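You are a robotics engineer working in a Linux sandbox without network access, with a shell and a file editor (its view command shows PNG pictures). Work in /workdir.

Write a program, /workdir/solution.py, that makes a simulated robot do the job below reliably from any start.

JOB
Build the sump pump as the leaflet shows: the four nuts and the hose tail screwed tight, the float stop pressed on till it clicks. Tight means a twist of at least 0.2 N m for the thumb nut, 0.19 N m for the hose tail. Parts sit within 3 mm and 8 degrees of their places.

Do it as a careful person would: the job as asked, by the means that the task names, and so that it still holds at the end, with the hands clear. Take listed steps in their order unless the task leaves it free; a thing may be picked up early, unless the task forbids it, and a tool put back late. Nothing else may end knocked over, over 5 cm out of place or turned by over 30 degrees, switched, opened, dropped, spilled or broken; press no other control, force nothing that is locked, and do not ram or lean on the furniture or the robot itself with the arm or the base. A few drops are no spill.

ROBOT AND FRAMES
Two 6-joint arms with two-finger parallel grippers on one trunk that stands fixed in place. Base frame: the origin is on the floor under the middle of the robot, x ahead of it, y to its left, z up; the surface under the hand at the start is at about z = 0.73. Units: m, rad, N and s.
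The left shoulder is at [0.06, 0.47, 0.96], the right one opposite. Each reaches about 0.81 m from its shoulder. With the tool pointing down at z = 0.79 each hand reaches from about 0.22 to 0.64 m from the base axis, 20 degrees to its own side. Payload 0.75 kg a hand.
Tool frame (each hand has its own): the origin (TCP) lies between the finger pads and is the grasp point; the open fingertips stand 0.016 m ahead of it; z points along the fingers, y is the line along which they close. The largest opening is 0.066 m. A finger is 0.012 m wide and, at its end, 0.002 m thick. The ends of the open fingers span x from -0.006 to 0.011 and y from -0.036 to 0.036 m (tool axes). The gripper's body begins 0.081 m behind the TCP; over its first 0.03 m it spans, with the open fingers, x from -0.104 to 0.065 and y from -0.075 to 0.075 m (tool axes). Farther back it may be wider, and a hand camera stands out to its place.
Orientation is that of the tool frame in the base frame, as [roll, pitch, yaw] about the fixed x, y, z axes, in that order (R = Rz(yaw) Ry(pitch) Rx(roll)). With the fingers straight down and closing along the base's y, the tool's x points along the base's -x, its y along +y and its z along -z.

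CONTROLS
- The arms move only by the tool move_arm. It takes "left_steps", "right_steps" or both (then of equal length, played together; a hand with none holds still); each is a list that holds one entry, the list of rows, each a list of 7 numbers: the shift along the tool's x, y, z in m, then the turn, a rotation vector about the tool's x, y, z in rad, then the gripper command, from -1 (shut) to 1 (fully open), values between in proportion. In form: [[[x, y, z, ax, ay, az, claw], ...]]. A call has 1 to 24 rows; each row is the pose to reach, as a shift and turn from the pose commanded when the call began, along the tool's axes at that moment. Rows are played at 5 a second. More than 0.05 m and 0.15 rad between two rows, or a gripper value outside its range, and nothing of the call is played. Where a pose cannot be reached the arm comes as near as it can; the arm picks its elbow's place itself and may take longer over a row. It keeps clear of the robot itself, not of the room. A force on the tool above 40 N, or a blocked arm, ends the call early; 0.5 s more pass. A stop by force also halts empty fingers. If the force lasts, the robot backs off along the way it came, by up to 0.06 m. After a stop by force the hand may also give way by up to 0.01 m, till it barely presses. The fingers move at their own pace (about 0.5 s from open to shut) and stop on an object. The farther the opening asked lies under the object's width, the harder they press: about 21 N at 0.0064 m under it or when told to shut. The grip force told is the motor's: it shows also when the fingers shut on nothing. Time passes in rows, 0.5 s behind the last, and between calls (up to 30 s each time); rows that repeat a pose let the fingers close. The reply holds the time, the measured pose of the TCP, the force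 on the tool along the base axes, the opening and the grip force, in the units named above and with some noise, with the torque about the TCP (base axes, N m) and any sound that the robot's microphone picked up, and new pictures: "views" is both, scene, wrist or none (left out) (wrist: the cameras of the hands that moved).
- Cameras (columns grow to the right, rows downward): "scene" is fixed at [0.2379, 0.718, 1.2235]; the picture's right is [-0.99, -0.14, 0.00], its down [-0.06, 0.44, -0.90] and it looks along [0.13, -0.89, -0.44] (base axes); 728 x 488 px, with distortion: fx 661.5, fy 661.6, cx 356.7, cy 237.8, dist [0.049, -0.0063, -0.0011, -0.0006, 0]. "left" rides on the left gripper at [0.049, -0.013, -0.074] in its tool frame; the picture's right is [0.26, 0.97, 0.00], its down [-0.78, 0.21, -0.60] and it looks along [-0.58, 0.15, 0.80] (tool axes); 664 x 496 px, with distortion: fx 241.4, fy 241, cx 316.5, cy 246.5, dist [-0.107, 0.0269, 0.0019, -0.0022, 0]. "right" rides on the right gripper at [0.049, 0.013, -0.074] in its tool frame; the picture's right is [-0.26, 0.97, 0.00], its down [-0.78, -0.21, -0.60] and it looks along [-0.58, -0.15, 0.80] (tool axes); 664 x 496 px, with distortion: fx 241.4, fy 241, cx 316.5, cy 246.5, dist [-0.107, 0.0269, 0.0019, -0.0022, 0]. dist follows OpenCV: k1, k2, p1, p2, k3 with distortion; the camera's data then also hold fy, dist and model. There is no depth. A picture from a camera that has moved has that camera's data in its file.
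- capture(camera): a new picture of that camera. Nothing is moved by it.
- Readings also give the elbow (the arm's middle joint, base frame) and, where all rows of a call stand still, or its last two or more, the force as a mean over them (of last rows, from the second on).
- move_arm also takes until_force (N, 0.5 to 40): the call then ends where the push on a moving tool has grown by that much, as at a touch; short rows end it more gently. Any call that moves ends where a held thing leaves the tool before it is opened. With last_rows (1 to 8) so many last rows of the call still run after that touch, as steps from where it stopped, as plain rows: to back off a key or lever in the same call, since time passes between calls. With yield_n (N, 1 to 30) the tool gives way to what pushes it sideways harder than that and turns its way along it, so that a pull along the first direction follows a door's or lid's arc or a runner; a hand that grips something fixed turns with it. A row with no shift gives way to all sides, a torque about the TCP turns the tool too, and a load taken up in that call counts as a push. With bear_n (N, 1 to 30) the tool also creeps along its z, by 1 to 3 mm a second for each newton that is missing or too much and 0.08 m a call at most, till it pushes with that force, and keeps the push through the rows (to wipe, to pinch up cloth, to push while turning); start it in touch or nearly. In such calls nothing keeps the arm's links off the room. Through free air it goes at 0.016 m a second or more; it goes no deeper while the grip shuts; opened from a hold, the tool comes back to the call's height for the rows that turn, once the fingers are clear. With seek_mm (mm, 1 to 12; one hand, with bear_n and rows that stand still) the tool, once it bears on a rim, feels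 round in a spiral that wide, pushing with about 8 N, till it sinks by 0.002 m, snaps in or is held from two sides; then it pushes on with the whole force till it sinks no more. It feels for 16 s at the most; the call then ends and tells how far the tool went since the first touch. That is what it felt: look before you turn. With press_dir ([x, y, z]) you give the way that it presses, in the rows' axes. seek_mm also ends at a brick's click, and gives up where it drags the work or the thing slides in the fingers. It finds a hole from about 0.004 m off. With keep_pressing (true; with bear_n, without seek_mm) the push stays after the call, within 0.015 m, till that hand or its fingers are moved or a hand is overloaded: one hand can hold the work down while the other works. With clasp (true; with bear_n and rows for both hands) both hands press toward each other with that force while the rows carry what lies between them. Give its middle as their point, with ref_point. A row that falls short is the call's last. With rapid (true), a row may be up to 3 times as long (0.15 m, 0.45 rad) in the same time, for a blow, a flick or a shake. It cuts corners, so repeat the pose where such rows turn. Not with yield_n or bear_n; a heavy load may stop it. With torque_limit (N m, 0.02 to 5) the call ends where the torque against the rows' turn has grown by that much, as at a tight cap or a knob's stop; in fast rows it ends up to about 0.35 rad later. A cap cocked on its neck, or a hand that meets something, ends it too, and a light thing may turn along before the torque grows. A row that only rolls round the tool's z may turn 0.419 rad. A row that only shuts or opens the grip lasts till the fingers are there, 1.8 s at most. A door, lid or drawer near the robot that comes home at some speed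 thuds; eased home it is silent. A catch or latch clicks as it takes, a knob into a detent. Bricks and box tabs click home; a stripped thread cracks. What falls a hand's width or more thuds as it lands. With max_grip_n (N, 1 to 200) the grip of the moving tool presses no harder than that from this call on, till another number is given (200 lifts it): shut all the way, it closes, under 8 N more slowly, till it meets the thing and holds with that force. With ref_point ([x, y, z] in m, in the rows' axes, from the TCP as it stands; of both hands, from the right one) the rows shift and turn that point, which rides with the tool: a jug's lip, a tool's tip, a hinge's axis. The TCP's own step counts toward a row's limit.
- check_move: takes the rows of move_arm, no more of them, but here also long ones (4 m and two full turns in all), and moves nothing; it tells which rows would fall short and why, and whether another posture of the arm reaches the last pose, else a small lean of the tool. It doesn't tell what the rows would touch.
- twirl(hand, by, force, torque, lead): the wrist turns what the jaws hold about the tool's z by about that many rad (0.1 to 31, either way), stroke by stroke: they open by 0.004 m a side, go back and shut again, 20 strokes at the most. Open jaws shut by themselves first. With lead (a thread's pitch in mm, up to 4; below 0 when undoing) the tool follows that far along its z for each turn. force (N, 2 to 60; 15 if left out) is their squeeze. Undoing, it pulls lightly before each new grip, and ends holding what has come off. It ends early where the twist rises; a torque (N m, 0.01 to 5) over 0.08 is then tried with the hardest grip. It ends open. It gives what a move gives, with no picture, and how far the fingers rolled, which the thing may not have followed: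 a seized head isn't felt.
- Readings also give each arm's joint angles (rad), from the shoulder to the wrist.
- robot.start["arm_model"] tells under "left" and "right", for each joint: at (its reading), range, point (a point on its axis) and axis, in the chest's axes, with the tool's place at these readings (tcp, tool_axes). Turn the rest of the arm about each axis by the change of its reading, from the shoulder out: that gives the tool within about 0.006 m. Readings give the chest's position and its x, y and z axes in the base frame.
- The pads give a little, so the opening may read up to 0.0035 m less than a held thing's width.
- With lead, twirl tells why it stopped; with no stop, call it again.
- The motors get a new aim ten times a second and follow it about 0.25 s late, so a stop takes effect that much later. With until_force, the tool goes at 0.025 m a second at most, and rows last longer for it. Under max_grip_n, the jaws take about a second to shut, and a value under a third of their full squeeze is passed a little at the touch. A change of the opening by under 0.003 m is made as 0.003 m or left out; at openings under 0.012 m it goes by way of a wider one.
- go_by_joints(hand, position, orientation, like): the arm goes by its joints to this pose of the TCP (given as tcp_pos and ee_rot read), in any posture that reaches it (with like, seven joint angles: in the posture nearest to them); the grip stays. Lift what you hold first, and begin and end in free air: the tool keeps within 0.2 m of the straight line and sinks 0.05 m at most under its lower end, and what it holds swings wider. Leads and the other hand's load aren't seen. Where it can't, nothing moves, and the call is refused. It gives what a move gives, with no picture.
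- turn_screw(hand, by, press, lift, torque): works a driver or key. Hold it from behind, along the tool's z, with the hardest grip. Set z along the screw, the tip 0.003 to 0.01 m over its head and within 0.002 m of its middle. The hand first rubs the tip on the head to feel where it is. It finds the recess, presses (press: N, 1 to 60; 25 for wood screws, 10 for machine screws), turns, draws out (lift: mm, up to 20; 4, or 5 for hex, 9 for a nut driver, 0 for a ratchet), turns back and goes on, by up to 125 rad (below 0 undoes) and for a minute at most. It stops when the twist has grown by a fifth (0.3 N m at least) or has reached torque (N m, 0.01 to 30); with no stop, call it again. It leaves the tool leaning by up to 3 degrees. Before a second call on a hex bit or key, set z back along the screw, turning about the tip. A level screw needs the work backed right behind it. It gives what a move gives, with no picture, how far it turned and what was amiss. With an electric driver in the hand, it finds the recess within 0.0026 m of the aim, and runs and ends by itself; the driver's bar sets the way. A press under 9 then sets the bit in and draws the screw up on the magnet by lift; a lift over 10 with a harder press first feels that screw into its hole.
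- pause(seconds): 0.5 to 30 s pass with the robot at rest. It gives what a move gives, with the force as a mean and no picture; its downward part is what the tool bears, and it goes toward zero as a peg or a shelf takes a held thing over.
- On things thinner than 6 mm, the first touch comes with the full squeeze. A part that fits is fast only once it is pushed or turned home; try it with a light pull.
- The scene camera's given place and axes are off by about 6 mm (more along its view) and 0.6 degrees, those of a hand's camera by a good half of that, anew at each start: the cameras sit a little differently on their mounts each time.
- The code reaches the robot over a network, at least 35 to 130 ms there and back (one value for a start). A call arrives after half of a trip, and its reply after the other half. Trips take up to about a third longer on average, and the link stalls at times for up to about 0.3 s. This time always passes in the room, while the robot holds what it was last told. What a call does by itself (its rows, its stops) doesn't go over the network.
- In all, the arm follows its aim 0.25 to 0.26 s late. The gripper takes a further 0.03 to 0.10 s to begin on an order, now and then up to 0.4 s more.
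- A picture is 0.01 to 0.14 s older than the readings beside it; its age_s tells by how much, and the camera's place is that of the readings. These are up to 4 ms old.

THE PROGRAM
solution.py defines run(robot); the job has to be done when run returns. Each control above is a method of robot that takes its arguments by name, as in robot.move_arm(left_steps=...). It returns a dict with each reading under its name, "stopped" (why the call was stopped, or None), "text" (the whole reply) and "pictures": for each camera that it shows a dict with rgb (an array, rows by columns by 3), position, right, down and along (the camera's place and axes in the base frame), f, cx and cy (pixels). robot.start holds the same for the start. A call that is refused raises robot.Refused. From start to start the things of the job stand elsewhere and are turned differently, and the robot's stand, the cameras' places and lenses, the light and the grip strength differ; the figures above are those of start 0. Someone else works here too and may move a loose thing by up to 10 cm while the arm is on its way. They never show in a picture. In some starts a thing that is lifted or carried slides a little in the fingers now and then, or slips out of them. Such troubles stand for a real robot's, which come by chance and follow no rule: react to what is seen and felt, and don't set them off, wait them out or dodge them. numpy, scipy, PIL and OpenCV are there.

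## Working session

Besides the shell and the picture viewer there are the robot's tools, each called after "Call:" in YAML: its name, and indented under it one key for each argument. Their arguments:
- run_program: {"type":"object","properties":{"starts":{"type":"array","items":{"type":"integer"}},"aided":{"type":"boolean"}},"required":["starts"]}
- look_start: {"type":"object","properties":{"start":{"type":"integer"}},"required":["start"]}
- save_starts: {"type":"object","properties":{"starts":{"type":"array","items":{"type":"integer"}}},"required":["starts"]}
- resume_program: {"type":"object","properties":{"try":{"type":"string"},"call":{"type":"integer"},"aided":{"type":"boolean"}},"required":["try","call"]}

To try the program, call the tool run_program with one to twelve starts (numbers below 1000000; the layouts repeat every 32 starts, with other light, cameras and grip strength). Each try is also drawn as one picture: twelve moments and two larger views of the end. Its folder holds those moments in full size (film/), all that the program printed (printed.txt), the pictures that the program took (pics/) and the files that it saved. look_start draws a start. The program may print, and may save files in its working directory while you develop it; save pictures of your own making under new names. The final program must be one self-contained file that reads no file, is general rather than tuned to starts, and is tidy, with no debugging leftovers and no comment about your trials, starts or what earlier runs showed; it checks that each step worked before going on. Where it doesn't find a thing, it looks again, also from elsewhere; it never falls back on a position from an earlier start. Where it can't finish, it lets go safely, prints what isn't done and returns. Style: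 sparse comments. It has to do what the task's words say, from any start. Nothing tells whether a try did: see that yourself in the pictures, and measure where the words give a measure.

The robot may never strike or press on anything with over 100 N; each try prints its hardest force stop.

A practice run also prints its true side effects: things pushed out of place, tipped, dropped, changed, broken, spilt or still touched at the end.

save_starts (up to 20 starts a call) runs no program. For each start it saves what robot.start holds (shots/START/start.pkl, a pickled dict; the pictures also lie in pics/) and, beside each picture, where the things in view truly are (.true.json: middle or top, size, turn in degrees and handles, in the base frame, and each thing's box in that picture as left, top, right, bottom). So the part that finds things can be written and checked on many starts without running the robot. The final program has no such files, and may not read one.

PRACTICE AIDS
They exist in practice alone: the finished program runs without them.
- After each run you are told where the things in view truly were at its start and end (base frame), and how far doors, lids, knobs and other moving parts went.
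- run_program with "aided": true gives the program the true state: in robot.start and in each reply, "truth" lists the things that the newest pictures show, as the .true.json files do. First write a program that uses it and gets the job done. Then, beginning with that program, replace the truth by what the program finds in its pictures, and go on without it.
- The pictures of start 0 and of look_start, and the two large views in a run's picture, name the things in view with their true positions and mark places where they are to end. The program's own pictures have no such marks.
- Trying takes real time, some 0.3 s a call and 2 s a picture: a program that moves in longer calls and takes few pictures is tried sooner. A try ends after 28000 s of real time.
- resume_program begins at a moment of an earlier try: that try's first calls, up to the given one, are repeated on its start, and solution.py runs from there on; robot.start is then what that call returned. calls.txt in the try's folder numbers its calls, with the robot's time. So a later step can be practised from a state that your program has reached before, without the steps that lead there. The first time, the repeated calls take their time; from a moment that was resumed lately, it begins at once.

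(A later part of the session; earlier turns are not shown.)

```bash
cd /workdir; cat src/a_geom.py src/b_shape.py src/c_vision.py
```

```text
import copy
import functools
import itertools

import cv2
import numpy as np
from scipy import ndimage
from scipy.optimize import least_squares
from scipy.spatial.transform import Rotation

MM = 0.001
DEG = np.pi / 180
X, Y, Z = np.eye(3)


class Trouble(Exception):
    """A step did not work as planned."""


# ---------------------------------------------------------------- geometry

def unit(v):
    v = np.asarray(v, float)
    return v / np.maximum(np.linalg.norm(v, axis=-1, keepdims=True), 1e-12)


def norm(v):
    return float(np.linalg.norm(v))


def rot(v):
    return cv2.Rodrigues(np.asarray(v, float).reshape(3))[0]


def rotvec(R):
    return Rotation.from_matrix(R).as_rotvec()


def pose(R=np.eye(3), p=(0, 0, 0)):
    T = np.eye(4)
    T[:3, :3], T[:3, 3] = R, p
    return T


def inv(T):
    return pose(T[:3, :3].T, -T[:3, :3].T @ T[:3, 3])


def apply(T, P):
    return np.asarray(P) @ T[:3, :3].T + T[:3, 3]


def shift(v):
    return pose(p=v)


def turn(v, about=(0, 0, 0)):
    R = rot(v)
    return pose(R, about - R @ about)


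def step(x):
    return pose(rot(x[3:]), x[:3])


def gap(A, B):
    """The step, in A's axes, that leads from pose A to pose B."""
    D = inv(A) @ B
    return np.r_[D[:3, 3], rotvec(D[:3, :3])]


def swing(a, b):
    """The shortest rotation vector that takes direction a to direction b."""
    c = np.cross(a, b)
    if norm(c) < 1e-9 and np.dot(a, b) < 0:
        return np.pi * unit(np.cross(a, [0.6, 0.48, 0.64]))
    return unit(c) * np.arctan2(norm(c), np.dot(a, b))


def angle(a, b):
    return norm(swing(a, b))


def wrap(a):
    return (a + np.pi) % (2 * np.pi) - np.pi


def heading(v):
    return np.arctan2(v[1], v[0])


# ---------------------------------------------------------------- shapes

class Shape:
    """A body made of upright tubes and blocks, with the edges that a camera can see of it. Built in mm."""

    def __init__(self):
        self.rings, self.walls, self.lines, self.tubes, self.blocks = [], [], [], [], []
        self.middle = np.zeros(3)
        self.cache = {}

    def ring(self, r, z, at=(0, 0), w=1.0):
        self.rings.append((*at, z, r, w))
        return self

    def wall(self, r, z0, z1, at=(0, 0), w=1.0, r1=None):
        self.walls.append((*at, z0, r, z1, r if r1 is None else r1, w))
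        return self

    def tube(self, r, z0, z1, bore=0.0, at=(0, 0)):
        self.tubes.append((*at, z0, z1, bore, r))
        return self

    def drum(self, r, z0, z1, bore=0.0, at=(0, 0), w=1.0, ends=(1, 1)):
        self.tube(r, z0, z1, bore, at).wall(r, z0, z1, at, w)
        for z, end in zip((z0, z1), ends):
            if end:
                self.ring(r, z, at, w * end)
                if bore:
                    self.ring(bore, z, at, w * end)
        return self

    def line(self, a, b, w=1.0):
        self.lines.append((*a, *b, w))
        return self

    def frame(self, at, half, z, w=1.0):
        c = [(at[0] + i * half[0], at[1] + j * half[1], z) for i, j in ((1, 1), (-1, 1), (-1, -1), (1, -1))]
        for k in range(4):
            self.line(c[k - 1], c[k], w)
        return self

    def block(self, at, half, z0, z1, yaw=0.0):
        self.blocks.append((*at, z0, z1, *half, yaw))
        return self

    def add(self, other, at=(0, 0, 0), w=1.0):
        x, y, z = at
        self.rings += [(np.add(e, (x, y, z, 0, 0)) * (1, 1, 1, 1, w)) for e in other.rings if w]
        self.walls += [(np.add(e, (x, y, z, 0, z, 0, 0)) * (1, 1, 1, 1, 1, 1, w)) for e in other.walls if w]
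        self.lines += [(np.add(e, (x, y, z, x, y, z, 0)) * (1, 1, 1, 1, 1, 1, w)) for e in other.lines if w]
        self.tubes += [np.add(e, (x, y, z, z, 0, 0)) for e in other.tubes]
        self.blocks += [np.add(e, (x, y, z, z, 0, 0, 0)) for e in other.blocks]
        return self

    def points(self, spacing):
        """Points along all edges; those of a wall lie on its axis, with its radius beside them."""
        P, tangent, radius, weight, curve = [], [], [], [], []

        def put(p, t, r, w):
            P.append(p)
            tangent.append(np.broadcast_to(t, p.shape))
            radius.append(np.broadcast_to(r, len(p)))
            weight.append(np.full(len(p), w))
            curve.append(np.full(len(p), len(curve)))

        def spread(length):
            n = max(1, int(length / spacing + 0.37))
            return (np.arange(n) + 0.5) / n

        for x, y, z, r, w in self.rings:
            a = 2 * np.pi * spread(max(2 * np.pi * r, 8 * spacing))
            c, s = np.cos(a), np.sin(a)
            put(np.c_[x + r * c, y + r * s, z + 0 * a], np.c_[-s, c, 0 * a], 0, w)
        for x, y, z0, r0, z1, r1, w in self.walls:
            u = spread(abs(z1 - z0) * 0.7)
            for side in (1, -1):
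                put(np.c_[x + 0 * u, y + 0 * u, z0 + u * (z1 - z0)], (side * (r1 - r0), 0, z1 - z0),
                    side * (r0 + u * (r1 - r0)), w)
        for *ends, w in self.lines:
            a, b = np.array(ends[:3]), np.array(ends[3:])
            put(a + spread(norm(b - a))[:, None] * (b - a), b - a, 0, w)
        P, tangent, radius, weight, curve = map(np.concatenate, (P, tangent, radius, weight, curve))
        return P * MM, unit(tangent), radius * MM, weight, curve

    def outline(self, eye, spacing):
        level = int(np.clip(round(2 * np.log2(spacing / MM)), -1, 5))
        if level not in self.cache:
            self.cache[level] = self.points(2 ** (level / 2))
        P, tangent, radius, weight, curve = self.cache[level]
        P, tangent, weight = P.copy(), tangent.copy(), weight.copy()
        k = radius != 0
        to_eye, r, t = eye - P[k], radius[k], tangent[k]
        flat = np.hypot(to_eye[:, 0], to_eye[:, 1]) + 1e-9
        flare = np.sign(r) * t[:, 0] / t[:, 2]
        c = (abs(r) + flare * to_eye[:, 2]) / flat
        a = heading(to_eye.T) + np.sign(r) * np.arccos(np.clip(c, -1, 1))
        out = np.c_[np.cos(a), np.sin(a), 0 * a]
        P[k] += out * abs(r)[:, None]
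        tangent[k] = out * flare[:, None] + Z
        weight[k] *= (abs(c) < 0.97) * np.minimum(1, 1.4 * flat / np.linalg.norm(to_eye, axis=1))
        return P, tangent, weight, curve

    def hides(self, eye, P, slack=0.25):
        """Which of the points the body hides from the eye."""
        P = P / MM
        D = eye / MM - P
        D[abs(D) < 1e-6] = 1e-6
        hidden = np.zeros(len(P), bool)
        (px, py, pz), (dx, dy, dz) = P.T[:, :, None], D.T[:, :, None]

        def slab(p, d, lo, hi, t0=0.0, t1=1.0):
            a, b = (lo + slack - p) / d, (hi - slack - p) / d
            return np.maximum(np.minimum(a, b), t0), np.minimum(np.maximum(a, b), t1)

        if self.tubes:
            x, y, z0, z1, bore, r = np.array(self.tubes).T
            t0, t1 = slab(pz, dz, z0, z1)
            a, b, c = dx * dx + dy * dy, (px - x) * dx + (py - y) * dy, (px - x) ** 2 + (py - y) ** 2
            t = np.minimum(np.maximum(-b / a, t0), t1)
            far = np.maximum((a * t0 + 2 * b) * t0, (a * t1 + 2 * b) * t1) + c
            hidden |= ((t0 < t1) & ((a * t + 2 * b) * t + c < (r - slack) ** 2) & (far > (bore + slack) ** 2)).any(1)
        if self.blocks:
            x, y, z0, z1, ha, hb, yaw = np.array(self.blocks).T
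            c, s = np.cos(yaw), np.sin(yaw)
            t0, t1 = slab(pz, dz, z0, z1)
            t0, t1 = slab((px - x) * c + (py - y) * s, dx * c + dy * s + 1e-9, -ha, ha, t0, t1)
            t0, t1 = slab((py - y) * c - (px - x) * s, dy * c - dx * s + 1e-9, -hb, hb, t0, t1)
            hidden |= (t0 < t1).any(1)
        return hidden

    def distance(self, P):
        """How far each point lies outside the body."""
        px, py, pz = (P / MM).T[:, :, None]
        sides = []
        if self.tubes:
            x, y, z0, z1, bore, r = np.array(self.tubes).T
            rho = np.hypot(px - x, py - y)
            sides.append([np.maximum(rho - r, np.where(bore > 0, bore, -r) - rho), np.maximum(z0 - pz, pz - z1)])
        if self.blocks:
            x, y, z0, z1, ha, hb, yaw = np.array(self.blocks).T
            c, s = np.cos(yaw), np.sin(yaw)
            sides.append([abs((px - x) * c + (py - y) * s) - ha, abs((py - y) * c - (px - x) * s) - hb,
                          np.maximum(z0 - pz, pz - z1)])
        d = [np.linalg.norm(np.maximum(s, 0), axis=0) + np.minimum(np.max(s, 0), 0) for s in sides]
        return np.hstack(d).min(1) * MM

    def skin(self):
        """Points spread over the body's surface, some 6 mm apart."""
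        if 'skin' not in self.cache:
            def span(a, b):
                return np.linspace(a, b, int(abs(b - a) / 7) + 2)
            P = [(x + u * np.cos(a), y + u * np.sin(a), z) for x, y, z0, z1, bore, r in self.tubes
                 for z in span(z0, z1) for u in (span(bore, r) if z in (z0, z1) else [r])
                 for a in np.linspace(0, 2 * np.pi, int(u) + 6, endpoint=False)]
            P += [rot(Z * yaw) @ (u, v, z) + (x, y, 0) for x, y, z0, z1, ha, hb, yaw in self.blocks
                  for u in span(-ha, ha) for v in span(-hb, hb) for z in (z0, z1)]
            self.cache['skin'] = np.array(P) * MM
        return self.cache['skin']

    def bounds(self):
        if 'bounds' not in self.cache:
            ends = [((x - r, y - r, z0), (x + r, y + r, z1)) for x, y, z0, z1, _, r in self.tubes]
            for x, y, z0, z1, ha, hb, yaw in self.blocks:
                a, b, _ = abs(rot(Z * yaw)) @ (ha, hb, 0)
                ends.append(((x - a, y - b, z0), (x + a, y + b, z1)))
            self.cache['bounds'] = np.min(ends, (0, 1)) * MM, np.max(ends, (0, 1)) * MM
        return self.cache['bounds']


def clearance(balls, things, limit=0.03):
    """The least gap between balls (x, y, z, radius) and things (shape, pose), up to the limit."""
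    for shape, T in things:
        P = apply(inv(T), balls[:, :3])
        lo, hi = shape.bounds()
        near = np.maximum(lo - P, P - hi).max(1) < balls[:, 3] + limit
        if near.any():
            limit = min(limit, (shape.distance(P[near]) - balls[near, 3]).min())
    return limit


def moved(T, balls):
    return np.c_[apply(T, balls[:, :3]), balls[:, 3]]


# ---------------------------------------------------------------- pictures

class View:
    """A picture, the pose of its camera and, for each pixel, how far it sees before it meets the hand."""

    def __init__(self, pic, T=None):
        self.tone = cv2.GaussianBlur(np.asarray(pic['rgb']).astype(np.uint16) * 64, (0, 0), 0.6)
        self.rgb = np.asarray(pic['rgb'])  #D
        self.number = pic.get('number')  #D
        self.f = np.array([pic['f'], pic.get('fy', pic['f'])])
        self.c = np.array([pic['cx'], pic['cy']])
        self.dist = np.array(pic.get('dist', [0.0] * 5), float)
        u, _, v = np.linalg.svd(np.array([pic['right'], pic['down'], pic['along']], float).T)
        self.T = pose(u @ v, pic['position']) if T is None else T
        self.size = np.array(self.tone.shape[1::-1])
        self.free = np.full(self.tone.shape[:2], 9.0, np.float16)

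    def lens(self, Q):
        z = np.maximum(Q[..., 2], 1e-4)
        x, y = np.clip(Q[..., 0] / z, -4, 4), np.clip(Q[..., 1] / z, -4, 4)
        k1, k2, p1, p2 = self.dist[:4]
        r2 = x * x + y * y
        s = 1 + r2 * (k1 + k2 * r2)
        return np.stack([x * s + 2 * p1 * x * y + p2 * (r2 + 2 * x * x),
                         y * s + 2 * p2 * x * y + p1 * (r2 + 2 * y * y)], -1) * self.f + self.c

    def project(self, P):
        return self.lens(apply(inv(self.T), P))

    def rays(self, uv):
        K = np.array([[self.f[0], 0, self.c[0]], [0, self.f[1], self.c[1]], [0, 0, 1]])
        n = cv2.undistortPointsIter(np.asarray(uv, float).reshape(-1, 1, 2), K, self.dist, None, None, (3, 30, 1e-6))
        return unit(np.c_[n[:, 0], np.ones(len(n))]) @ self.T[:3, :3].T

    def at_height(self, uv, z):
        r, eye = self.rays(uv), self.T[:3, 3]
        return eye + r * (z - eye[2]) / np.minimum(r[:, 2:], -1e-3)

    def shows(self, uv, margin=3, depth=1.0):
        inside = ((uv >= margin) & (uv < self.size - 1 - margin)).all(-1)
        k = np.where(inside[..., None], uv + 0.5, 0).astype(int)
        return inside & (self.free[k[..., 1], k[..., 0]] > depth)

    def colours(self, uv):
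        flat = np.asarray(uv, np.float32).reshape(-1, 2)
        grid = np.resize(flat, (len(flat) // 512 + 1, 512, 2))
        out = cv2.remap(self.tone, grid, None, cv2.INTER_LINEAR, borderMode=cv2.BORDER_REPLICATE)
        return out.reshape(-1, 3)[:len(flat)].reshape(*np.shape(uv)[:-1], 3) / np.float32(64)


class Edges:
    """The visible edge points of a shape at a pose, with the picture's edge strength across each of them."""

    def __init__(self, view, shape, T, reach, others=()):
        C = inv(view.T) @ T
        eye = inv(C)[:3, 3]
        P, tangent, weight, curve = shape.outline(eye, 3.0 * norm(eye - shape.middle) / view.f[0])
        Q = apply(C, P)
        uv = view.lens(Q)
        ok = view.shows(uv, 3, Q[:, 2]) & (Q[:, 2] > 0.01)
        self.total = weight.sum()
        ok[ok] = ~shape.hides(eye, P[ok])
        for other, To in others:
            O = inv(To) @ T
            ok[ok] = ~other.hides(apply(O, eye), apply(O, P[ok]))
        self.index = np.flatnonzero(ok)
        self.P, self.weight, self.curve, self.uv, Q = P[ok], weight[ok], curve[ok], uv[ok], Q[ok]
        slope = np.stack([view.lens(Q + 1e-5 * a) - self.uv for a in C[:3, :3].T], -1) / 1e-5
        along = unit(np.einsum('nij,nj->ni', slope, tangent[ok]))
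        self.normal = along[:, ::-1] * [1, -1]
        g = np.einsum('ni,nij->nj', self.normal, slope)
        self.J = np.c_[g, np.cross(self.P, g)]
        self.d = np.arange(-reach, reach + 0.1, 0.5)
        across = np.r_[self.d[0] - [1, 0.5], self.d, self.d[-1] + [0.5, 1]]
        grid = (self.uv[:, None, None] + across[:, None, None] * self.normal[:, None, None]
                + np.array([-2.0, -1, 0, 1, 2])[:, None] * along[:, None, None])
        tone = view.colours(grid).mean(2) + 45
        tone /= tone.mean(1, keepdims=True)
        change = (tone[:, 4:] - tone[:, :-4] + 2 * (tone[:, 3:-1] - tone[:, 1:-3])) / 4
        grey = change.mean(-1)
        S = np.sqrt(grey ** 2 + 4 * ((change - grey[..., None]) ** 2).mean(-1))
        S *= view.shows(grid[:, 2:-2, 2], 1, Q[:, 2:])
        lo, mid, hi = S[:, :-2], S[:, 1:-1], S[:, 2:]
        contrast = mid / tone[:, 3:-3].mean(-1)
        self.peak = ((mid > lo) & (mid >= hi) & (lo > 0) & (hi > 0)) * contrast ** 2 / (contrast ** 2 + 0.03 ** 2)
        self.peak *= np.sqrt(mid / (ndimage.maximum_filter1d(S, 13, axis=1)[:, 1:-1] + 1e-9))
        self.where = self.d[1:-1] + 0.25 * (hi - lo) / np.maximum(2 * mid - lo - hi, 1e-9) * (self.peak > 0)

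    def match(self, expected, spread):
        """Where each point's edge probably lies, and how sure that is."""
        p = self.peak * np.exp(-0.5 * ((self.where - expected[:, None]) / spread) ** 2)
        s = p.sum(1)
        return (p * self.where).sum(1) / (s + 1e-9), s / (s + 0.15)

    def support(self, tolerance=0.8):
        if not len(self.P):
            return np.zeros(0)
        return (self.peak * np.exp(-0.5 * (self.where / tolerance) ** 2)).max(1)


class Fit:
    """A pose found in pictures: score is the mean support of its edges, count their number, cov its covariance."""

    def __init__(self, T, score, count, cov):
        self.T, self.score, self.count, self.cov = T, score, count, cov
        self.p, self.axis = T[:3, 3], T[:3, 2]


def fit(views, shape, T, sigma, spreads=(4, 2, 1), prior=None, others=()):
    """Lay a shape on the pictures' edges. sigma: how far each of its six freedoms may stray from the prior."""
    prior = T if prior is None else prior
    sigma = np.asarray(sigma, float)
    info = np.diag(sigma ** -2.0) if sigma.ndim == 1 else np.linalg.inv(sigma)
    H = info
    for spread in spreads:
        edges = [e for e in (Edges(v, shape, T, int(2.5 * spread + 2), others) for v in views) if len(e.P)]
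        if not edges:
            break
        x, off = np.zeros(6), gap(prior, T)
        for s in spread * np.array([1, 1, 0.85, 0.7, 0.6]):
            H, b = info.copy(), -info @ off
            for e in edges:
                d, sure = e.match(e.J @ x, s)
                w = e.weight * sure / (1 + s * s)
                H += e.J.T @ (e.J * w[:, None])
                b += e.J.T @ (w * d)
            x = np.linalg.solve(H, b)
        T = T @ step(x)
    edges = [Edges(v, shape, T, 4, others) for v in views]
    count = sum(e.weight.sum() for e in edges)
    return Fit(T, sum(e.weight @ e.support() for e in edges) / (count + 4), count, np.linalg.inv(H))
```

```bash
cd /workdir; cat src/d_kin.py src/e_hand.py
```

```text
# ---------------------------------------------------------------- kinematics

UPPER, CRANK, FORE, HAND = 0.30585, 0.19596, 0.3, 0.1997
LOW = np.array([-3.05, -1.81, 0.04, -3.05, -1.83, -3.05])
HIGH = np.array([3.05, 1.2217, 3.1, 3.05, 2.19, 3.05])
DOWN = np.diag([-1.0, 1, -1])


def links(shoulder, q):
    """The tool's pose, and a point on each joint's axis with that axis."""
    R0 = rot(Z * q[0])
    R2 = R0 @ rot(Y * (q[1] + q[2]))
    R3 = R2 @ rot(Z * q[3])
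    R5 = R3 @ rot(Y * q[4]) @ rot(Z * q[5])
    elbow = shoulder + UPPER * R0 @ [np.sin(q[1] + CRANK), 0, np.cos(q[1] + CRANK)]
    wrist = elbow + FORE * R2[:, 2]
    points = np.array([shoulder, shoulder, elbow, wrist, wrist, wrist])
    axes = np.array([Z, R0[:, 1], R0[:, 1], R2[:, 2], R3[:, 1], R5[:, 2]])
    return pose(R5, wrist + HAND * R5[:, 2]), points, axes


def jacobian(shoulder, q, point):
    _, points, axes = links(shoulder, q)
    return np.c_[np.cross(axes, point - points), axes].T


def solve(shoulder, T):
    """The joint angles for a tool pose, elbow up; None where the arm is too short."""
    w = T[:3, 3] - HAND * T[:3, 2] - shoulder
    c = (w @ w - UPPER ** 2 - FORE ** 2) / (2 * UPPER * FORE)
    if abs(c) >= 1:
        return None
    bend = np.arccos(c)
    lean = np.arctan2(np.hypot(w[0], w[1]), w[2]) - np.arctan2(FORE * np.sin(bend), UPPER + FORE * c)
    M = (rot(Z * heading(w)) @ rot(Y * (lean + bend))).T @ T[:3, :3]
    return np.array([heading(w), lean - CRANK, bend + CRANK, np.arctan2(M[1, 2], M[0, 2]),
                     np.arccos(np.clip(M[2, 2], -1, 1)), np.arctan2(M[2, 1], -M[2, 0])])


def reach(shoulder, T):
    """Joint angles for a tool pose that keep clear of the limits and of a straight elbow or wrist, or None."""
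    q = solve(shoulder, T)
    if q is None or (q < LOW + 0.07).any() or (q > HIGH - [0.07, 0.0, 0.07, 0.07, 0.07, 0.07]).any():
        return None
    return q if q[2] > CRANK + 0.25 and q[4] > 0.25 else None


# ---------------------------------------------------------------- the hand

OPEN = 0.0661
PITCH = np.array([0, 1, 1, 0, 1, 0], bool)
# Cross-sections of a finger: z, x from, x to, y from, y to (mm, y counted from the pad).
FINGER = np.array([(16.2, -2.3, 7.7, 0, 1.8), (-25, -15.7, 16.4, 3.5, 18.5), (-38, -22, 19, 4.5, 23),
                   (-50, -28, 29, 5, 24), (-62, -29, 30, 6, 25), (-72, -22, 23, 7, 25)])


def finger_corners(section, width, side):
    z, x0, x1, y0, y1 = section
    return np.array([(x, side * (width / MM / 2 + y), z) for x, y in ((x0, y0), (x1, y0), (x1, y1), (x0, y1))]) * MM


def finger_edges(width):
    shape = Shape()
    for side in (1, -1):
        tip, root = (finger_corners(s, width, side) / MM for s in FINGER[:2])
        shape.line(tip[0], tip[1]).line(tip[0], root[0]).line(tip[2], root[2])
    return shape


def finger_section(z):
    return [np.interp(-z, -FINGER[:, 0], v) for v in FINGER.T]


def finger_depth(view, tool, width):
    """For each pixel the depth at which it meets a finger, rather too near than too far."""
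    depth, slices = np.full(view.free.shape, 9.0, np.float32), []
    levels = np.r_[np.linspace(16.2, -25, 10), -31, -38, -44, -50, -56, -62, -72]
    for side, pair in itertools.product((1, -1), zip(levels, levels[1:])):
        P = np.vstack([finger_corners(finger_section(z), width, side) for z in pair])
        P = P[:, None, None] + np.linspace(0, 1, 4)[:, None] * (P[None, :, None] - P[:, None, None])
        Q = apply(inv(view.T) @ tool, P.reshape(-1, 3))
        slices.append((Q[:, 2].min(), cv2.convexHull(np.round(np.clip(view.lens(Q), -2000, 2000)).astype(np.int32))))
    for near, hull in sorted(slices, key=lambda s: -s[0]):
        cv2.fillConvexPoly(depth, hull, near)
    depth[-45:] = 0
    return cv2.erode(depth, np.ones((5, 5), np.uint8)).astype(np.float16)


@functools.cache
def hand_balls(millimetres):
    """Balls that cover the hand at an opening."""
    balls = []
    for z, side in itertools.product((16.2, 12, 8, 3, -2, -8, -15, -23, -31, -39, -48, -58, -70), (1, -1)):
        c = finger_corners(finger_section(z), millimetres * MM, side)
        for a, b in zip(c, np.roll(c, 1, 0)):
            n = int(norm(b - a) / (0.004 + (16 - z) * 8e-5)) + 1
            balls += [(*(a + (b - a) * k / n) / MM, 0) for k in range(n)]
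    balls += [(x, y, -95, 15) for x in (-11, 11) for y in range(-64, 65, 16)]
    balls += [(0, 0, z, 33) for z in range(-115, -230, -20)]
    balls += [(x, y, -84, 14) for x in (32, 52) for y in (-13, 13)]
    balls += [(x, y, z, 18) for x, z in ((-50, -122), (-72, -118), (-92, -104), (-95, -125)) for y in (-14, 14)]
    return np.array(balls) * MM


class Arm:
    """One arm. Poses are true poses: joint offsets and the camera's mount are corrected, friction is led."""

    def __init__(self, robot, name):
        self.robot, self.name = robot, name
        start, side = robot.start, 1 if name == 'left' else -1
        self.shoulder = np.array(start['chest position']) + (0.06, 0.47 * side, 0)
        self.signs = np.array([-side, 1, 1, -side, 1, -side])
        self.offsets = np.zeros(6)
        # Where each joint rests beside its command after a move backward and after a move forward.
        self.lag = np.array([[6, 33, 17, 3, 3, 6], [-6, 8, 1, -3, -1, -6]]) * 1e-3
        self.way = np.ones(6, int)
        self.opening, self.command, self.load = OPEN, None, None
        self.read(start)
        self.mount = inv(self.T) @ View(start['pictures'][name]).T

    @property
    def q(self):
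        return self.reading + self.offsets

    @property
    def T(self):
        return links(self.shoulder, self.q)[0]

    def read(self, reply):
        q = np.array(reply[self.name + '_joint angles'])[[0, 1, 3, 4, 5, 6]] * self.signs
        T = links(self.shoulder, q)[0]
        R = Rotation.from_euler('xyz', reply[self.name + '_ee_rot']).as_matrix()
        weight = np.array([6.0] * 3 + [1.2] * 3)
        J = jacobian(self.shoulder, q, T[:3, 3]) * weight[:, None]
        error = np.r_[reply[self.name + '_tcp_pos'] - T[:3, 3], rotvec(R @ T[:3, :3].T)] * weight
        self.reading = self.aim = q + np.linalg.solve(J.T @ J + np.eye(6), J.T @ error)
        self.width, self.reply = reply[self.name + '_grip_width'], reply

    def sync(self):
        """Make the commanded pose known again by naming it outright."""
        q = np.clip(self.reading - self.lag.mean(0), LOW + 0.01, HIGH - 0.01)
        T = links(self.shoulder, q)[0]
        self.read(self.robot.go_by_joints(hand=self.name, position=T[:3, 3].tolist(),
                                          orientation=Rotation.from_matrix(T[:3, :3]).as_euler('xyz').tolist()))
        self.command = T

    def play(self, path, opening=None, touching=False, **options):
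        """Move through joint angles, with one opening or one for each. Returns why it ended early, or None."""
        if self.command is None:
            self.sync()
        openings = np.broadcast_to(np.clip(self.opening if opening is None else opening, 0, OPEN), len(path))
        aim, poses, claws, moving = self.aim, [self.command], [], np.zeros(6, bool)
        for q, self.opening in zip(np.asarray(path) - self.offsets, openings):
            far = abs(q - aim) > 0.0012
            self.way, aim, moving = np.where(far, q > aim, self.way), np.where(far, q, aim), moving | far
            order = q - np.where(moving | touching & PITCH, self.lag[self.way, range(6)], self.lag.mean(0))
            order[1:3] = min(order[1], HIGH[1] - 0.003), max(order[2], CRANK + 0.15)
            last, x = poses[-1], gap(poses[-1], links(self.shoulder, order)[0])
            n = int(max(norm(x[:3]) / 0.048, norm(x[3:]) / 0.145) / (3 if options.get('rapid') else 1)) + 1
            poses += [last @ step(x * k / n) for k in range(1, n + 1)]
            claws += [float(2 * self.opening / OPEN - 1)] * n
        for k in range(0, len(claws), 24):
            rows = [[*gap(self.command, T).tolist(), claw] for T, claw in zip(poses[k + 1:k + 25], claws[k:])]
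            reply = self.robot.move_arm(**{self.name + '_steps': [rows]}, **options)
            self.read(reply)
            self.command = poses[k + len(rows)]
            note(self, reply)  #D
            if reply['stopped'] or 'out of reach' in reply['text']:
                self.command = None
                return reply['stopped'] or 'out of reach'
        trace(self, order, q, moving, touching)  #D
        if touching:
            self.aim = np.where(moving | PITCH, aim, self.aim)
        else:
            error = np.clip(self.reading - q, -0.02, 0.02) * moving
            self.lag[self.way, range(6)] += 0.35 * error
            self.lag[1 - self.way, range(6)] += 0.15 * error

    def clasp(self, opening, **options):
        """Move only the fingers."""
        if self.command is None:
            self.sync()
        self.opening = np.clip(opening, 0, OPEN)
        rows = [[0.0] * 6 + [float(2 * self.opening / OPEN - 1)]] * 2
        aim = self.aim
        self.read(self.robot.move_arm(**{self.name + '_steps': [rows]}, **options))
        note(self, self.reply)  #D
        self.aim = aim

    def line(self, T, start=None, pace=0.02):
        """Joint angles along a straight way to a pose; None if any of it is out of reach."""
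        start = self.T if start is None else start
        x = gap(start, T)
        n = int(max(norm(x[:3]) / pace, norm(x[3:]) / (4 * pace))) + 1
        path = [solve(self.shoulder, start @ step(x * k / n)) for k in range(1, n + 1)]
        return None if any(q is None for q in path) else path

    def go(self, T, opening=None, pace=0.02, hold=0, **options):
        path = self.line(T, pace=pace)
        if path is None:
            raise Trouble(f'the {self.name} arm cannot reach a pose')
        return self.play(path + path[-1:] * hold, opening, **options)

    def follow(self, poses, opening=None, **options):
        path = [solve(self.shoulder, T) for T in poses]
        if any(q is None for q in path):
            raise Trouble(f'the {self.name} arm cannot reach a pose')
        return self.play(path, opening, **options)

    def height(self, goal):
        """How far the load is above a pose, along that pose's axis."""
        return (inv(goal) @ self.T @ self.load.held)[2, 3]

    def settle(self, T, point=(0, 0, 0), within=0.0004, tries=5):
        """Go to a pose and correct until a point of the hand is there."""
        for _ in range(tries):
            self.go(T)
            if norm((apply(self.T, point) - apply(T, point)) * (1, 1, 0.4)) < within:
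                break

    def balls(self, width=None):
        """Balls that cover the hand and what it holds."""
        balls = hand_balls(int(round((self.opening if width is None else width) / MM)))
        if self.load:
            skin = apply(self.load.held, self.load.kind.shape.skin())
            balls = np.vstack([hand_balls(int(self.width / MM)), np.c_[skin, np.zeros(len(skin))]])
        return balls

    def route(self, goal, things, margin=0.015):
        """A way for the joints that keeps the hand off the things, over higher and higher detours."""
        balls, ends = self.balls(), (self.q, goal)

        def room(q):
            return clearance(moved(links(self.shoulder, q)[0], balls), things, margin)

        def raised(q, height):
            T = shift(Z * height) @ links(self.shoulder, q)[0]
            inward = unit((self.shoulder - T[:3, 3]) * (1, 1, 0))
            for back in np.arange(0, 0.2, 0.005):
                up = reach(self.shoulder, shift(inward * back) @ T)
                if up is not None:
                    return up
            return q

        spots = [(links(self.shoulder, q)[0][:3, 3], room(q) - 0.003) for q in ends]
        top = max(p[2] for p, _ in spots)
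        best = (-np.inf, None)
        for height in (None, 0, 0.02, 0.05, 0.08, 0.12, 0.17):
            stops = [] if height is None else [raised(q, top + height - p[2]) for q, (p, _) in zip(ends, spots)]
            stops, path = [ends[0], *stops, ends[1]], []
            for a, b in zip(stops, stops[1:]):
                x = gap(links(self.shoulder, a)[0], links(self.shoulder, b)[0])
                n = int(max(norm(x[:3]) / 0.012, abs(b - a).max() / 0.06)) + 1
                path += [a + (b - a) * k / n for k in range(1, n + 1)]
            worst = 0
            for q in path:
                p = links(self.shoulder, q)[0][:3, 3]
                need = min(margin, *(gap0 + 0.15 * norm(p - p0) for p0, gap0 in spots))
                worst = min(worst, room(q) - need)
                if worst < best[0]:
                    break
            best = max(best, (worst, path), key=lambda b: b[0])
            if worst == 0:
                break
        if best[0] < -0.01:
            raise Trouble(f'the {self.name} arm finds no free way')
        return best[1]

    def travel(self, T, things, opening=None, margin=0.015):
        goal = solve(self.shoulder, T)
        if goal is None:
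            raise Trouble(f'the {self.name} arm cannot reach a pose')
        if opening is not None and opening > self.opening:
            self.opening = opening
        path = self.route(goal, things, margin)
        n = len(path)
        rows = [path[k] for k in range(n) if k < 1 or k >= n - 2 or (n - k) % 2 == 0]
        if self.play(rows + path[-1:], opening):
            raise Trouble(f'the {self.name} arm was stopped on its way')

    def viewpoint(self, point, things, distance, along=-Z, margin=0.02, spins=range(0, 360, 20), spot=(0, -0.5)):
        """The handiest tool pose that shows a point above the fingers from about this direction, or None."""
        ray = self.mount[:3, :3] @ unit([*spot, 1])
        out = unit((point - self.shoulder) * (1, 1, 0))
        q0, options = self.q, []
        for lean, spin in itertools.product((0, 0.15, 0.3, 0.5, 0.75), spins):
            v = unit(along + lean * out)
            R = rot(v * spin * DEG) @ rot(swing(-Z, v)) @ rot(Z * heading(out)) @ DOWN @ rot(swing(ray, Z))
            T = pose(R, point - v * distance - R @ self.mount[:3, 3])
            q = reach(self.shoulder, T)
            if q is not None:
                options.append((5 * lean + 0.3 * abs(q - q0).max() + 0.3 * abs(q[3]), T))
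        for _, T in sorted(options, key=lambda o: o[0]):
            if clearance(moved(T, self.balls()), things) > margin:
                return T

    def picture(self):
        view = View(self.robot.capture(camera=self.name)['pictures'][self.name], self.T @ self.mount)
        view.arm, view.reading, view.width = self, self.reading, self.width
        view.free = finger_depth(view, self.T, self.width)
        return view

    def find_fingers(self, view):
        """Correct the camera's mount by where the fingertips show."""
        bare = copy.copy(view)
        bare.T, bare.free = self.mount, np.full_like(view.free, 9)
        shape, sigma = finger_edges(view.width), [0.005] * 3 + [0.004] * 3
        best = max((fit([bare], shape, shift(d), sigma, (12, 8, 5, 3, 2, 1, 1), np.eye(4))
                    for d in np.vstack([np.zeros(3), np.eye(3), -np.eye(3)]) * 0.005), key=lambda f: f.score)
        if best.score > 0.7:
            self.mount = inv(best.T) @ self.mount
        return best.score > 0.7
```

```bash
cd /workdir; cat src/f_parts.py src/g_scene.py src/h_bench.py
```

```text
# ---------------------------------------------------------------- the pump's parts

TABLE, BOARD, PLATE = 0.730, 0.742, 0.754
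STUDS = [(47, 47), (-47, 47), (-47, -47), (47, -47)]
ROD, OUTLET = (-98, 0), (88, 0)
TIP = np.array([2.7, 0, 16.2]) * MM
TILTS = (0, 12, -12, 24, -24, 36, -36, 48, -48, 60, -60, 75, -75, 90, -90, 110, -110, 135, -135)


def foot_shape():
    s = Shape().block((-5, 0), (120, 68), -12, 0).frame((-5, 0), (119.4, 67.4), -0.8, 0.5)
    s.frame((0, -56), (30.2, 6.1), 0.1).frame((90, -34), (18.1, 6.1), 0.1)
    s.tube(24.6, 0, 17.2, 4.4).ring(24.6, 17.2).ring(4.4, 17.2)
    for at in STUDS:
        s.drum(7.8, 0, 17.2, at=at).drum(2.7, 17.2, 59.5, at=at, ends=(0, 0)).ring(2, 60.7, at)
    s.drum(9, 0, 7, at=ROD).drum(4, 7, 82, at=ROD, ends=(0, 0.5)).drum(2.8, 82, 92, at=ROD, ends=(0, 1))
    return s


def add_lugs(s, radius, height, bore, half, rib):
    for at in STUDS:
        yaw = heading(at)
        R = rot(Z * yaw)
        s.drum(radius, 0, height, bore, at, ends=(0.4, 1)).block((R @ (46, 0, 0))[:2], (14, half), 0, rib, yaw)
        for y, (z, w) in itertools.product((half, -half), ((0.5, 0.4), (rib, 1))):
            s.line(R @ (37, y, z), R @ (57, y, z), w)
    return s


def casing_shape():
    s = Shape().tube(36, 0, 23.6, 30).tube(36, 0, 19.1, 24.8).tube(36, 0, 3, 14.8).wall(36, 0, 23.6).ring(36, 1, w=0.4)
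    s.ring(36, 23.6).ring(29.9, 23.6).ring(24.8, 19.1).ring(14.8, 3).ring(29.9, 19.1, w=0.4).ring(24.8, 3, w=0.4)
    s.tube(18, 0, 33, 10.3, OUTLET).wall(18, 0, 33, OUTLET).drum(15.8, 33, 43.7, 10.3, OUTLET, ends=(0, 1))
    s.block((53, 0), (19, 11.8), 0, 15.3)
    for y, z in itertools.product((11.8, -11.8), (1, 15.3)):
        s.line((36, y, z), (72, y, z), 0.5)
    return add_lugs(s, 8.9, 23.9, 3.4, 4, 20.9)


def motor_shape():
    s = Shape().drum(35.8, 0, 6, ends=(0.4, 0.7)).drum(28.9, 6, 62, ends=(1, 0)).drum(28.9, 62, 73.6, ends=(1, 0.7))
    return add_lugs(s.tube(25, 0, 77.9).ring(25, 77.9, w=0.7).ring(9, 78), 10.8, 5.8, 3.5, 8.2, 5.8)


def grip(width, z, at=(0, 0), azimuth=0, cost=0.0):
    """Where the fingertips take a part: they close along its y, turned by the azimuth (mm, degrees)."""
    return pose(rot(Z * azimuth * DEG), np.array([*at, z]) * MM), width * MM, cost


class Kind:
    """A sort of part. Its origin is the middle of its underside; a round one may be turned about its z at will."""

    def __init__(self, name, shape, grips, round=True):
        self.name, self.shape, self.round = name, shape, round
        low, high = shape.bounds()
        self.height, self.radius = high[2], abs(np.r_[low[:2], high[:2]]).max()
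        shape.middle = Z * self.height / 2
        self.grips = grips

    def shown(self, held):
        """The share of its edges that the hand's camera sees in front of the fingers; 0 if it is too near."""
        eye = apply(inv(held), (0.049, 0, -0.074))
        P, _, weight, _ = self.shape.outline(eye, 0.006)
        x, y, z = (apply(held, P) - (0.049, 0, -0.074)).T
        seen = (x > -0.46 * z) & (x < 0.15 * z) & (abs(y) < 1.1 * z) & ~self.shape.hides(eye, P)
        return weight @ seen / weight.sum() * (self.shape.distance(eye[None])[0] > 0.035)

    def grasps(self):
        """Poses of the part in the hand, with the width between the fingers and a cost, the cheapest first."""
        grasps = []
        for (G, width, cost), tilt in itertools.product(self.grips, TILTS if self.round else TILTS[:9]):
            tool = G @ pose(rot(Y * tilt * DEG) @ DOWN) @ shift(-TIP)
            shown = 1 if self.round else self.shown(inv(tool))
            balls = moved(tool, hand_balls(round(width / MM) + 2))
            if shown > 0.15 and clearance(balls, [(self.shape, np.eye(4))]) > 0:
                grasps.append((inv(tool), width, cost + abs(tilt) / 40 + 2 * max(0, 1 - shown / 0.3)))
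        return sorted(grasps, key=lambda g: g[2])


class Part:
    def __init__(self, kind, T):
        self.kind, self.T, self.held, self.fitted = kind, T, None, False

    @property
    def body(self):
        return self.kind.shape, self.T

    @property
    def middle(self):
        return apply(self.T, self.kind.shape.middle)


FOOT = Kind('pump foot', foot_shape(), [], round=False)
SHAFT = Kind('ceramic shaft', Shape().drum(4, 0, 74, ends=(0.5, 0.5)), [grip(8, 52)])
SCREEN = Kind('inlet screen', Shape().drum(28.9, 0, 17, 27.1, ends=(0.5, 1)), [grip(57.8, 7)])
BUSH = Kind('thrust bush', Shape().drum(8.4, 0, 9, 5.2, ends=(0.5, 1)), [grip(16.8, 3.5)])
CASING = Kind('pump casing', casing_shape(),
              [grip(8, 10, np.multiply(at, 0.7), heading(at) / DEG) for at in STUDS]
              + [grip(11.2, 11, at, a + flip, 0.2) for at, a in (((0, 30.4), 0), ((0, -30.4), 0), ((-30.4, 0), 90))
                 for flip in (0, 180)]
              + [grip(17.8, 13, at, heading(at) / DEG + a, 0.2) for at in STUDS for a in (0, 25, -25, 50, -50)]
              + [grip(36, 22, OUTLET, a, 0.4) for a in (0, 30, -30, 60, -60)], round=False)
IMPELLER = Kind('impeller', Shape().tube(21.9, 0, 9).ring(21.9, 1.5).drum(12.4, 14.4, 42.3, ends=(1, 0.7))
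                .tube(11.15, 0, 44, 4.2).ring(11.15, 44, w=0.7).ring(4.2, 44),
                [grip(24.8, 28), grip(24.8, 35, cost=0.3)])
SEAL = Kind('casing seal', Shape().drum(29.5, 1, 4, 24.5), [grip(5, 1, (0, 27)), grip(5, 1, (0, -27))])
MOTOR = Kind('pump motor', motor_shape(), [grip(57.8, 48, azimuth=a) for a in range(0, 360, 15)], round=False)
WASHER = Kind('stud washer', Shape().tube(8.9, 0, 2, 3.5).ring(8.9, 2).ring(3.55, 2).ring(8.9, 0, w=0.3),
              [grip(17.8, -3)])
NUT = Kind('thumb nut', Shape().drum(12.75, 4, 14, 3.2, ends=(0.7, 1)).tube(7, 0, 4, 3.2), [grip(25.5, 7)])
VALVE = Kind('check valve', Shape().tube(9.7, 0, 3).ring(9.7, 2.7).drum(4.8, 3, 33.8, ends=(0.3, 0.7)),
             [grip(9.6, 26)])
TAIL = Kind('hose tail', Shape().drum(20.5, 0, 17.3, ends=(0.7, 1)).drum(11.3, 17.3, 48.2, 7.75, ends=(0.5, 1)),
            [grip(41, 7), grip(22.6, 30, cost=0.5)])
FLOAT = Kind('switch float', Shape().drum(21, 4.5, 31).tube(16, 0, 36.2, 4.6).ring(16, 36.2).ring(6.35, 36.2),
             [grip(42, 17), grip(42, 26, cost=0.3)])
STOP = Kind('float stop', Shape().drum(8.9, 0, 13.6, ends=(0.7, 0.5)).tube(7, 0, 15.8).ring(7, 15.8, w=0.7),
            [grip(17.8, 6)])


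# ---------------------------------------------------------------- finding things

class Plan:
    """A picture redrawn as seen from straight above, true to scale at one height."""

    def __init__(self, view, z, pitch, slant=50 * DEG):
        eye = view.T[:3, 3]
        half = (eye[2] - z) * np.tan(slant)
        self.z, self.pitch, self.corner = z, pitch, eye[:2] - half
        u = np.arange(0, 2 * half, pitch)
        P = np.stack([*np.meshgrid(u + self.corner[0], u + self.corner[1]), np.full((len(u), len(u)), z)], -1)
        Q = apply(inv(view.T), P)
        uv = view.lens(Q).astype(np.float32)
        self.seen = view.shows(uv) & (Q[..., 2] > 0.02) & (np.linalg.norm(P[..., :2] - eye[:2], axis=-1) < half)
        self.rgb = view.colours(uv)

    def point(self, row, column):
        return np.array([*(self.corner + np.array([column, row]) * self.pitch), self.z])


def foot_guesses(view):
    """Poses at which a dark plate with the foot's two white labels might lie."""
    plan = Plan(view, PLATE, 0.003, 58 * DEG)
    tone = np.log(plan.rgb + 20)
    dark = -tone.mean(-1) - 0.7 * (tone[..., 0] - tone[..., 2])
    dark = ((dark - dark[plan.seen].mean()) * plan.seen).astype(np.float32)
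    u, v = np.meshgrid(*[np.arange(-50, 51) * 3.0] * 2)
    guesses = []
    for yaw in np.arange(0, 360, 6) * DEG:
        x, y = u * np.cos(yaw) + v * np.sin(yaw), v * np.cos(yaw) - u * np.sin(yaw)

        def inside(at, half):
            return np.maximum(abs(x - at[0]) - half[0], abs(y - at[1]) - half[1])
        edge = inside((-5, 0), (120, 68))
        label = np.minimum(inside((0, -56), (30, 6)), inside((90, -34), (18, 6)))
        parts = (edge < 0) & (edge > -15) & (label > 0), (edge > 0) & (edge < 15), (label > 2) & (label < 7), label < 0
        kernel = sum(w * m / m.sum() for w, m in zip((1, -1, 0.6, -0.6), parts))
        match = cv2.filter2D(dark, -1, kernel.astype(np.float32), borderType=cv2.BORDER_CONSTANT)
        guesses.append((match.max(), pose(rot(Z * yaw), plan.point(*np.unravel_index(match.argmax(), match.shape)))))
    return sorted(guesses, key=lambda g: -g[0])[:3]


def calibrate(arms, foot, sights):
    """Joint offsets of both arms and the foot's pose that agree best with sights (view, foot in camera, cov)."""
    roots = [np.linalg.cholesky(np.linalg.inv(4 * cov + np.diag([0.0003] * 3 + [0.002] * 3) ** 2)).T
             for _, _, cov in sights]
    sigma = np.array([0.1, 0.1, 0.001, 0.004, 0.004, 1] + [0.01, 0.01, 0.015, 0.04, 0.04, 0.04] * 2)
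    level = pose(rot(Z * heading(foot[:3, 0])), [*foot[:2, 3], PLATE])

    def errors(x):
        offsets = dict(zip(arms, x[6:].reshape(2, 6)))
        F = level @ step(x[:6])
        return np.concatenate([x / sigma] + [
            root @ gap(F, links(v.arm.shoulder, v.reading + offsets[v.arm])[0] @ v.arm.mount @ seen)
            for (v, seen, _), root in zip(sights, roots)])

    x = np.concatenate([np.zeros(6)] + [arm.offsets for arm in arms])
    x = least_squares(errors, x, x_scale=sigma, loss='soft_l1', f_scale=2, max_nfev=12).x
    for arm, offsets in zip(arms, x[6:].reshape(2, 6)):
        arm.offsets = offsets
    log('calib', len(sights), x[:6] * 1e3, x[6:] / DEG, 'rms', float(errors(x)[18:].std()))  #D
    return level @ step(x[:6])


def refresh(view):
    view.T = links(view.arm.shoulder, view.reading + view.arm.offsets)[0] @ view.arm.mount


# ---------------------------------------------------------------- the bench

ROOM = (Shape().block((450, 0), (400, 900), 0, BOARD / MM).block((0, 0), (190, 900), 0, 835)
        .tube(90, 0, 1000, at=(60, 470)).tube(90, 0, 1000, at=(60, -470)), np.eye(4))


class Bench:
    """The two arms and what is known about the things in front of them."""

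    def __init__(self, robot):
        self.robot = robot
        self.arms = [Arm(robot, 'right'), Arm(robot, 'left')]
        self.foot, self.sights, self.parts, self.fixtures = None, [], [], []
        self.leaflet = self.leaflet_at(0.66)
        self.unknown = [(Shape().block((450, 0), (400, 900), 0, 850), np.eye(4))]

    @staticmethod
    def leaflet_at(x, y=0.0, yaw=0.0):
        return Shape().block((100, 0), (100, 900), -50, 320), pose(rot(Z * yaw) @ rot(Y * 0.4), (x, y, TABLE))

    def bodies(self, *but):
        return [p.body for p in self.parts if p.held is None and p not in but] + self.fixtures

    def things(self, *but):
        return [ROOM, self.leaflet] + self.unknown + self.bodies(*but)

    def use(self, arm):
        """Get the other arm out of this one's way."""
        for other in self.arms:
            if other is not arm:
                self.park(other)
        return arm

    def park(self, arm):
        T = pose(DOWN, arm.shoulder + (0.27, 0, 0.02))
        if norm(arm.T[:3, 3] - T[:3, 3]) > 0.03:
            arm.travel(T, self.things())

    def look(self, arm, point, distance, along=-Z, **options):
        T = arm.viewpoint(point, self.things(), distance, along, **options)
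        if T is not None:
            self.use(arm).travel(T, self.things())
            return arm.picture()

    def nearest(self, point):
        return min(self.arms, key=lambda arm: norm(point - arm.shoulder))

    def sight_foot(self, view):
        """Find the foot in a picture and improve the arms' calibration by it."""
        known = self.foot is not None and any(v.arm is view.arm for v, _, _ in self.sights)
        starts = [self.foot.T] if known else [T for _, T in foot_guesses(view)]
        best = max((fit([view], FOOT.shape, T, [0.02] * 3 + [0.06] * 3, (8, 6, 4, 2, 1, 1)) for T in starts),
                   key=lambda f: f.score)
        log('foot', view.arm.name, best.score, best.count)  #D
        if best.score > 0.55 and best.count > 170:
            if self.foot is None:
                self.foot = Part(FOOT, best.T)
                self.foot.fitted = True
                self.parts.append(self.foot)
            self.sights.append((view, inv(view.T) @ best.T, best.cov))
            self.foot.T = calibrate(self.arms, self.foot.T, self.sights)
            return True

    def calibrate(self):
        for arm in self.arms:
            spots = [(0.42, -0.08), (0.42, 0.04), (0.42, -0.22), (0.32, -0.08), (0.52, -0.08), (0.42, 0.2)]
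            view, fingers, foot = arm.picture(), False, False
            for spot in spots:
                if view:
                    fingers = fingers or arm.find_fingers(view)
                    refresh(view)
                    foot = foot or (fingers and self.sight_foot(view))
                if foot:
                    break
                view = self.look(arm, np.array([*spot, PLATE]), 0.3)
            else:
                raise Trouble('the pump foot was not found')
            centre = self.foot.T[:3, 3]
            out = unit((centre - arm.shoulder) * (1, 1, 0))
            for spin, along in ((0, 0.5 * out), (90, 0.5 * np.cross(Z, out)), (150, 0 * out), (-90, 0.4 * out)):
                view = self.look(arm, centre, 0.24, along - Z, spins=(spin, spin - 30, spin + 30))
                if view:
                    self.sight_foot(view)

    def survey(self):
        views = []
        for k, y in enumerate((0.32, 0.12, -0.1, -0.31, -0.52)):
            for x in (0.29, 0.44, 0.59)[::1 if k % 2 else -1]:
                point = np.array([x, y, BOARD])
                views.append(self.look(self.nearest(point), point, 0.25))
        return [v for v in views if v]
```

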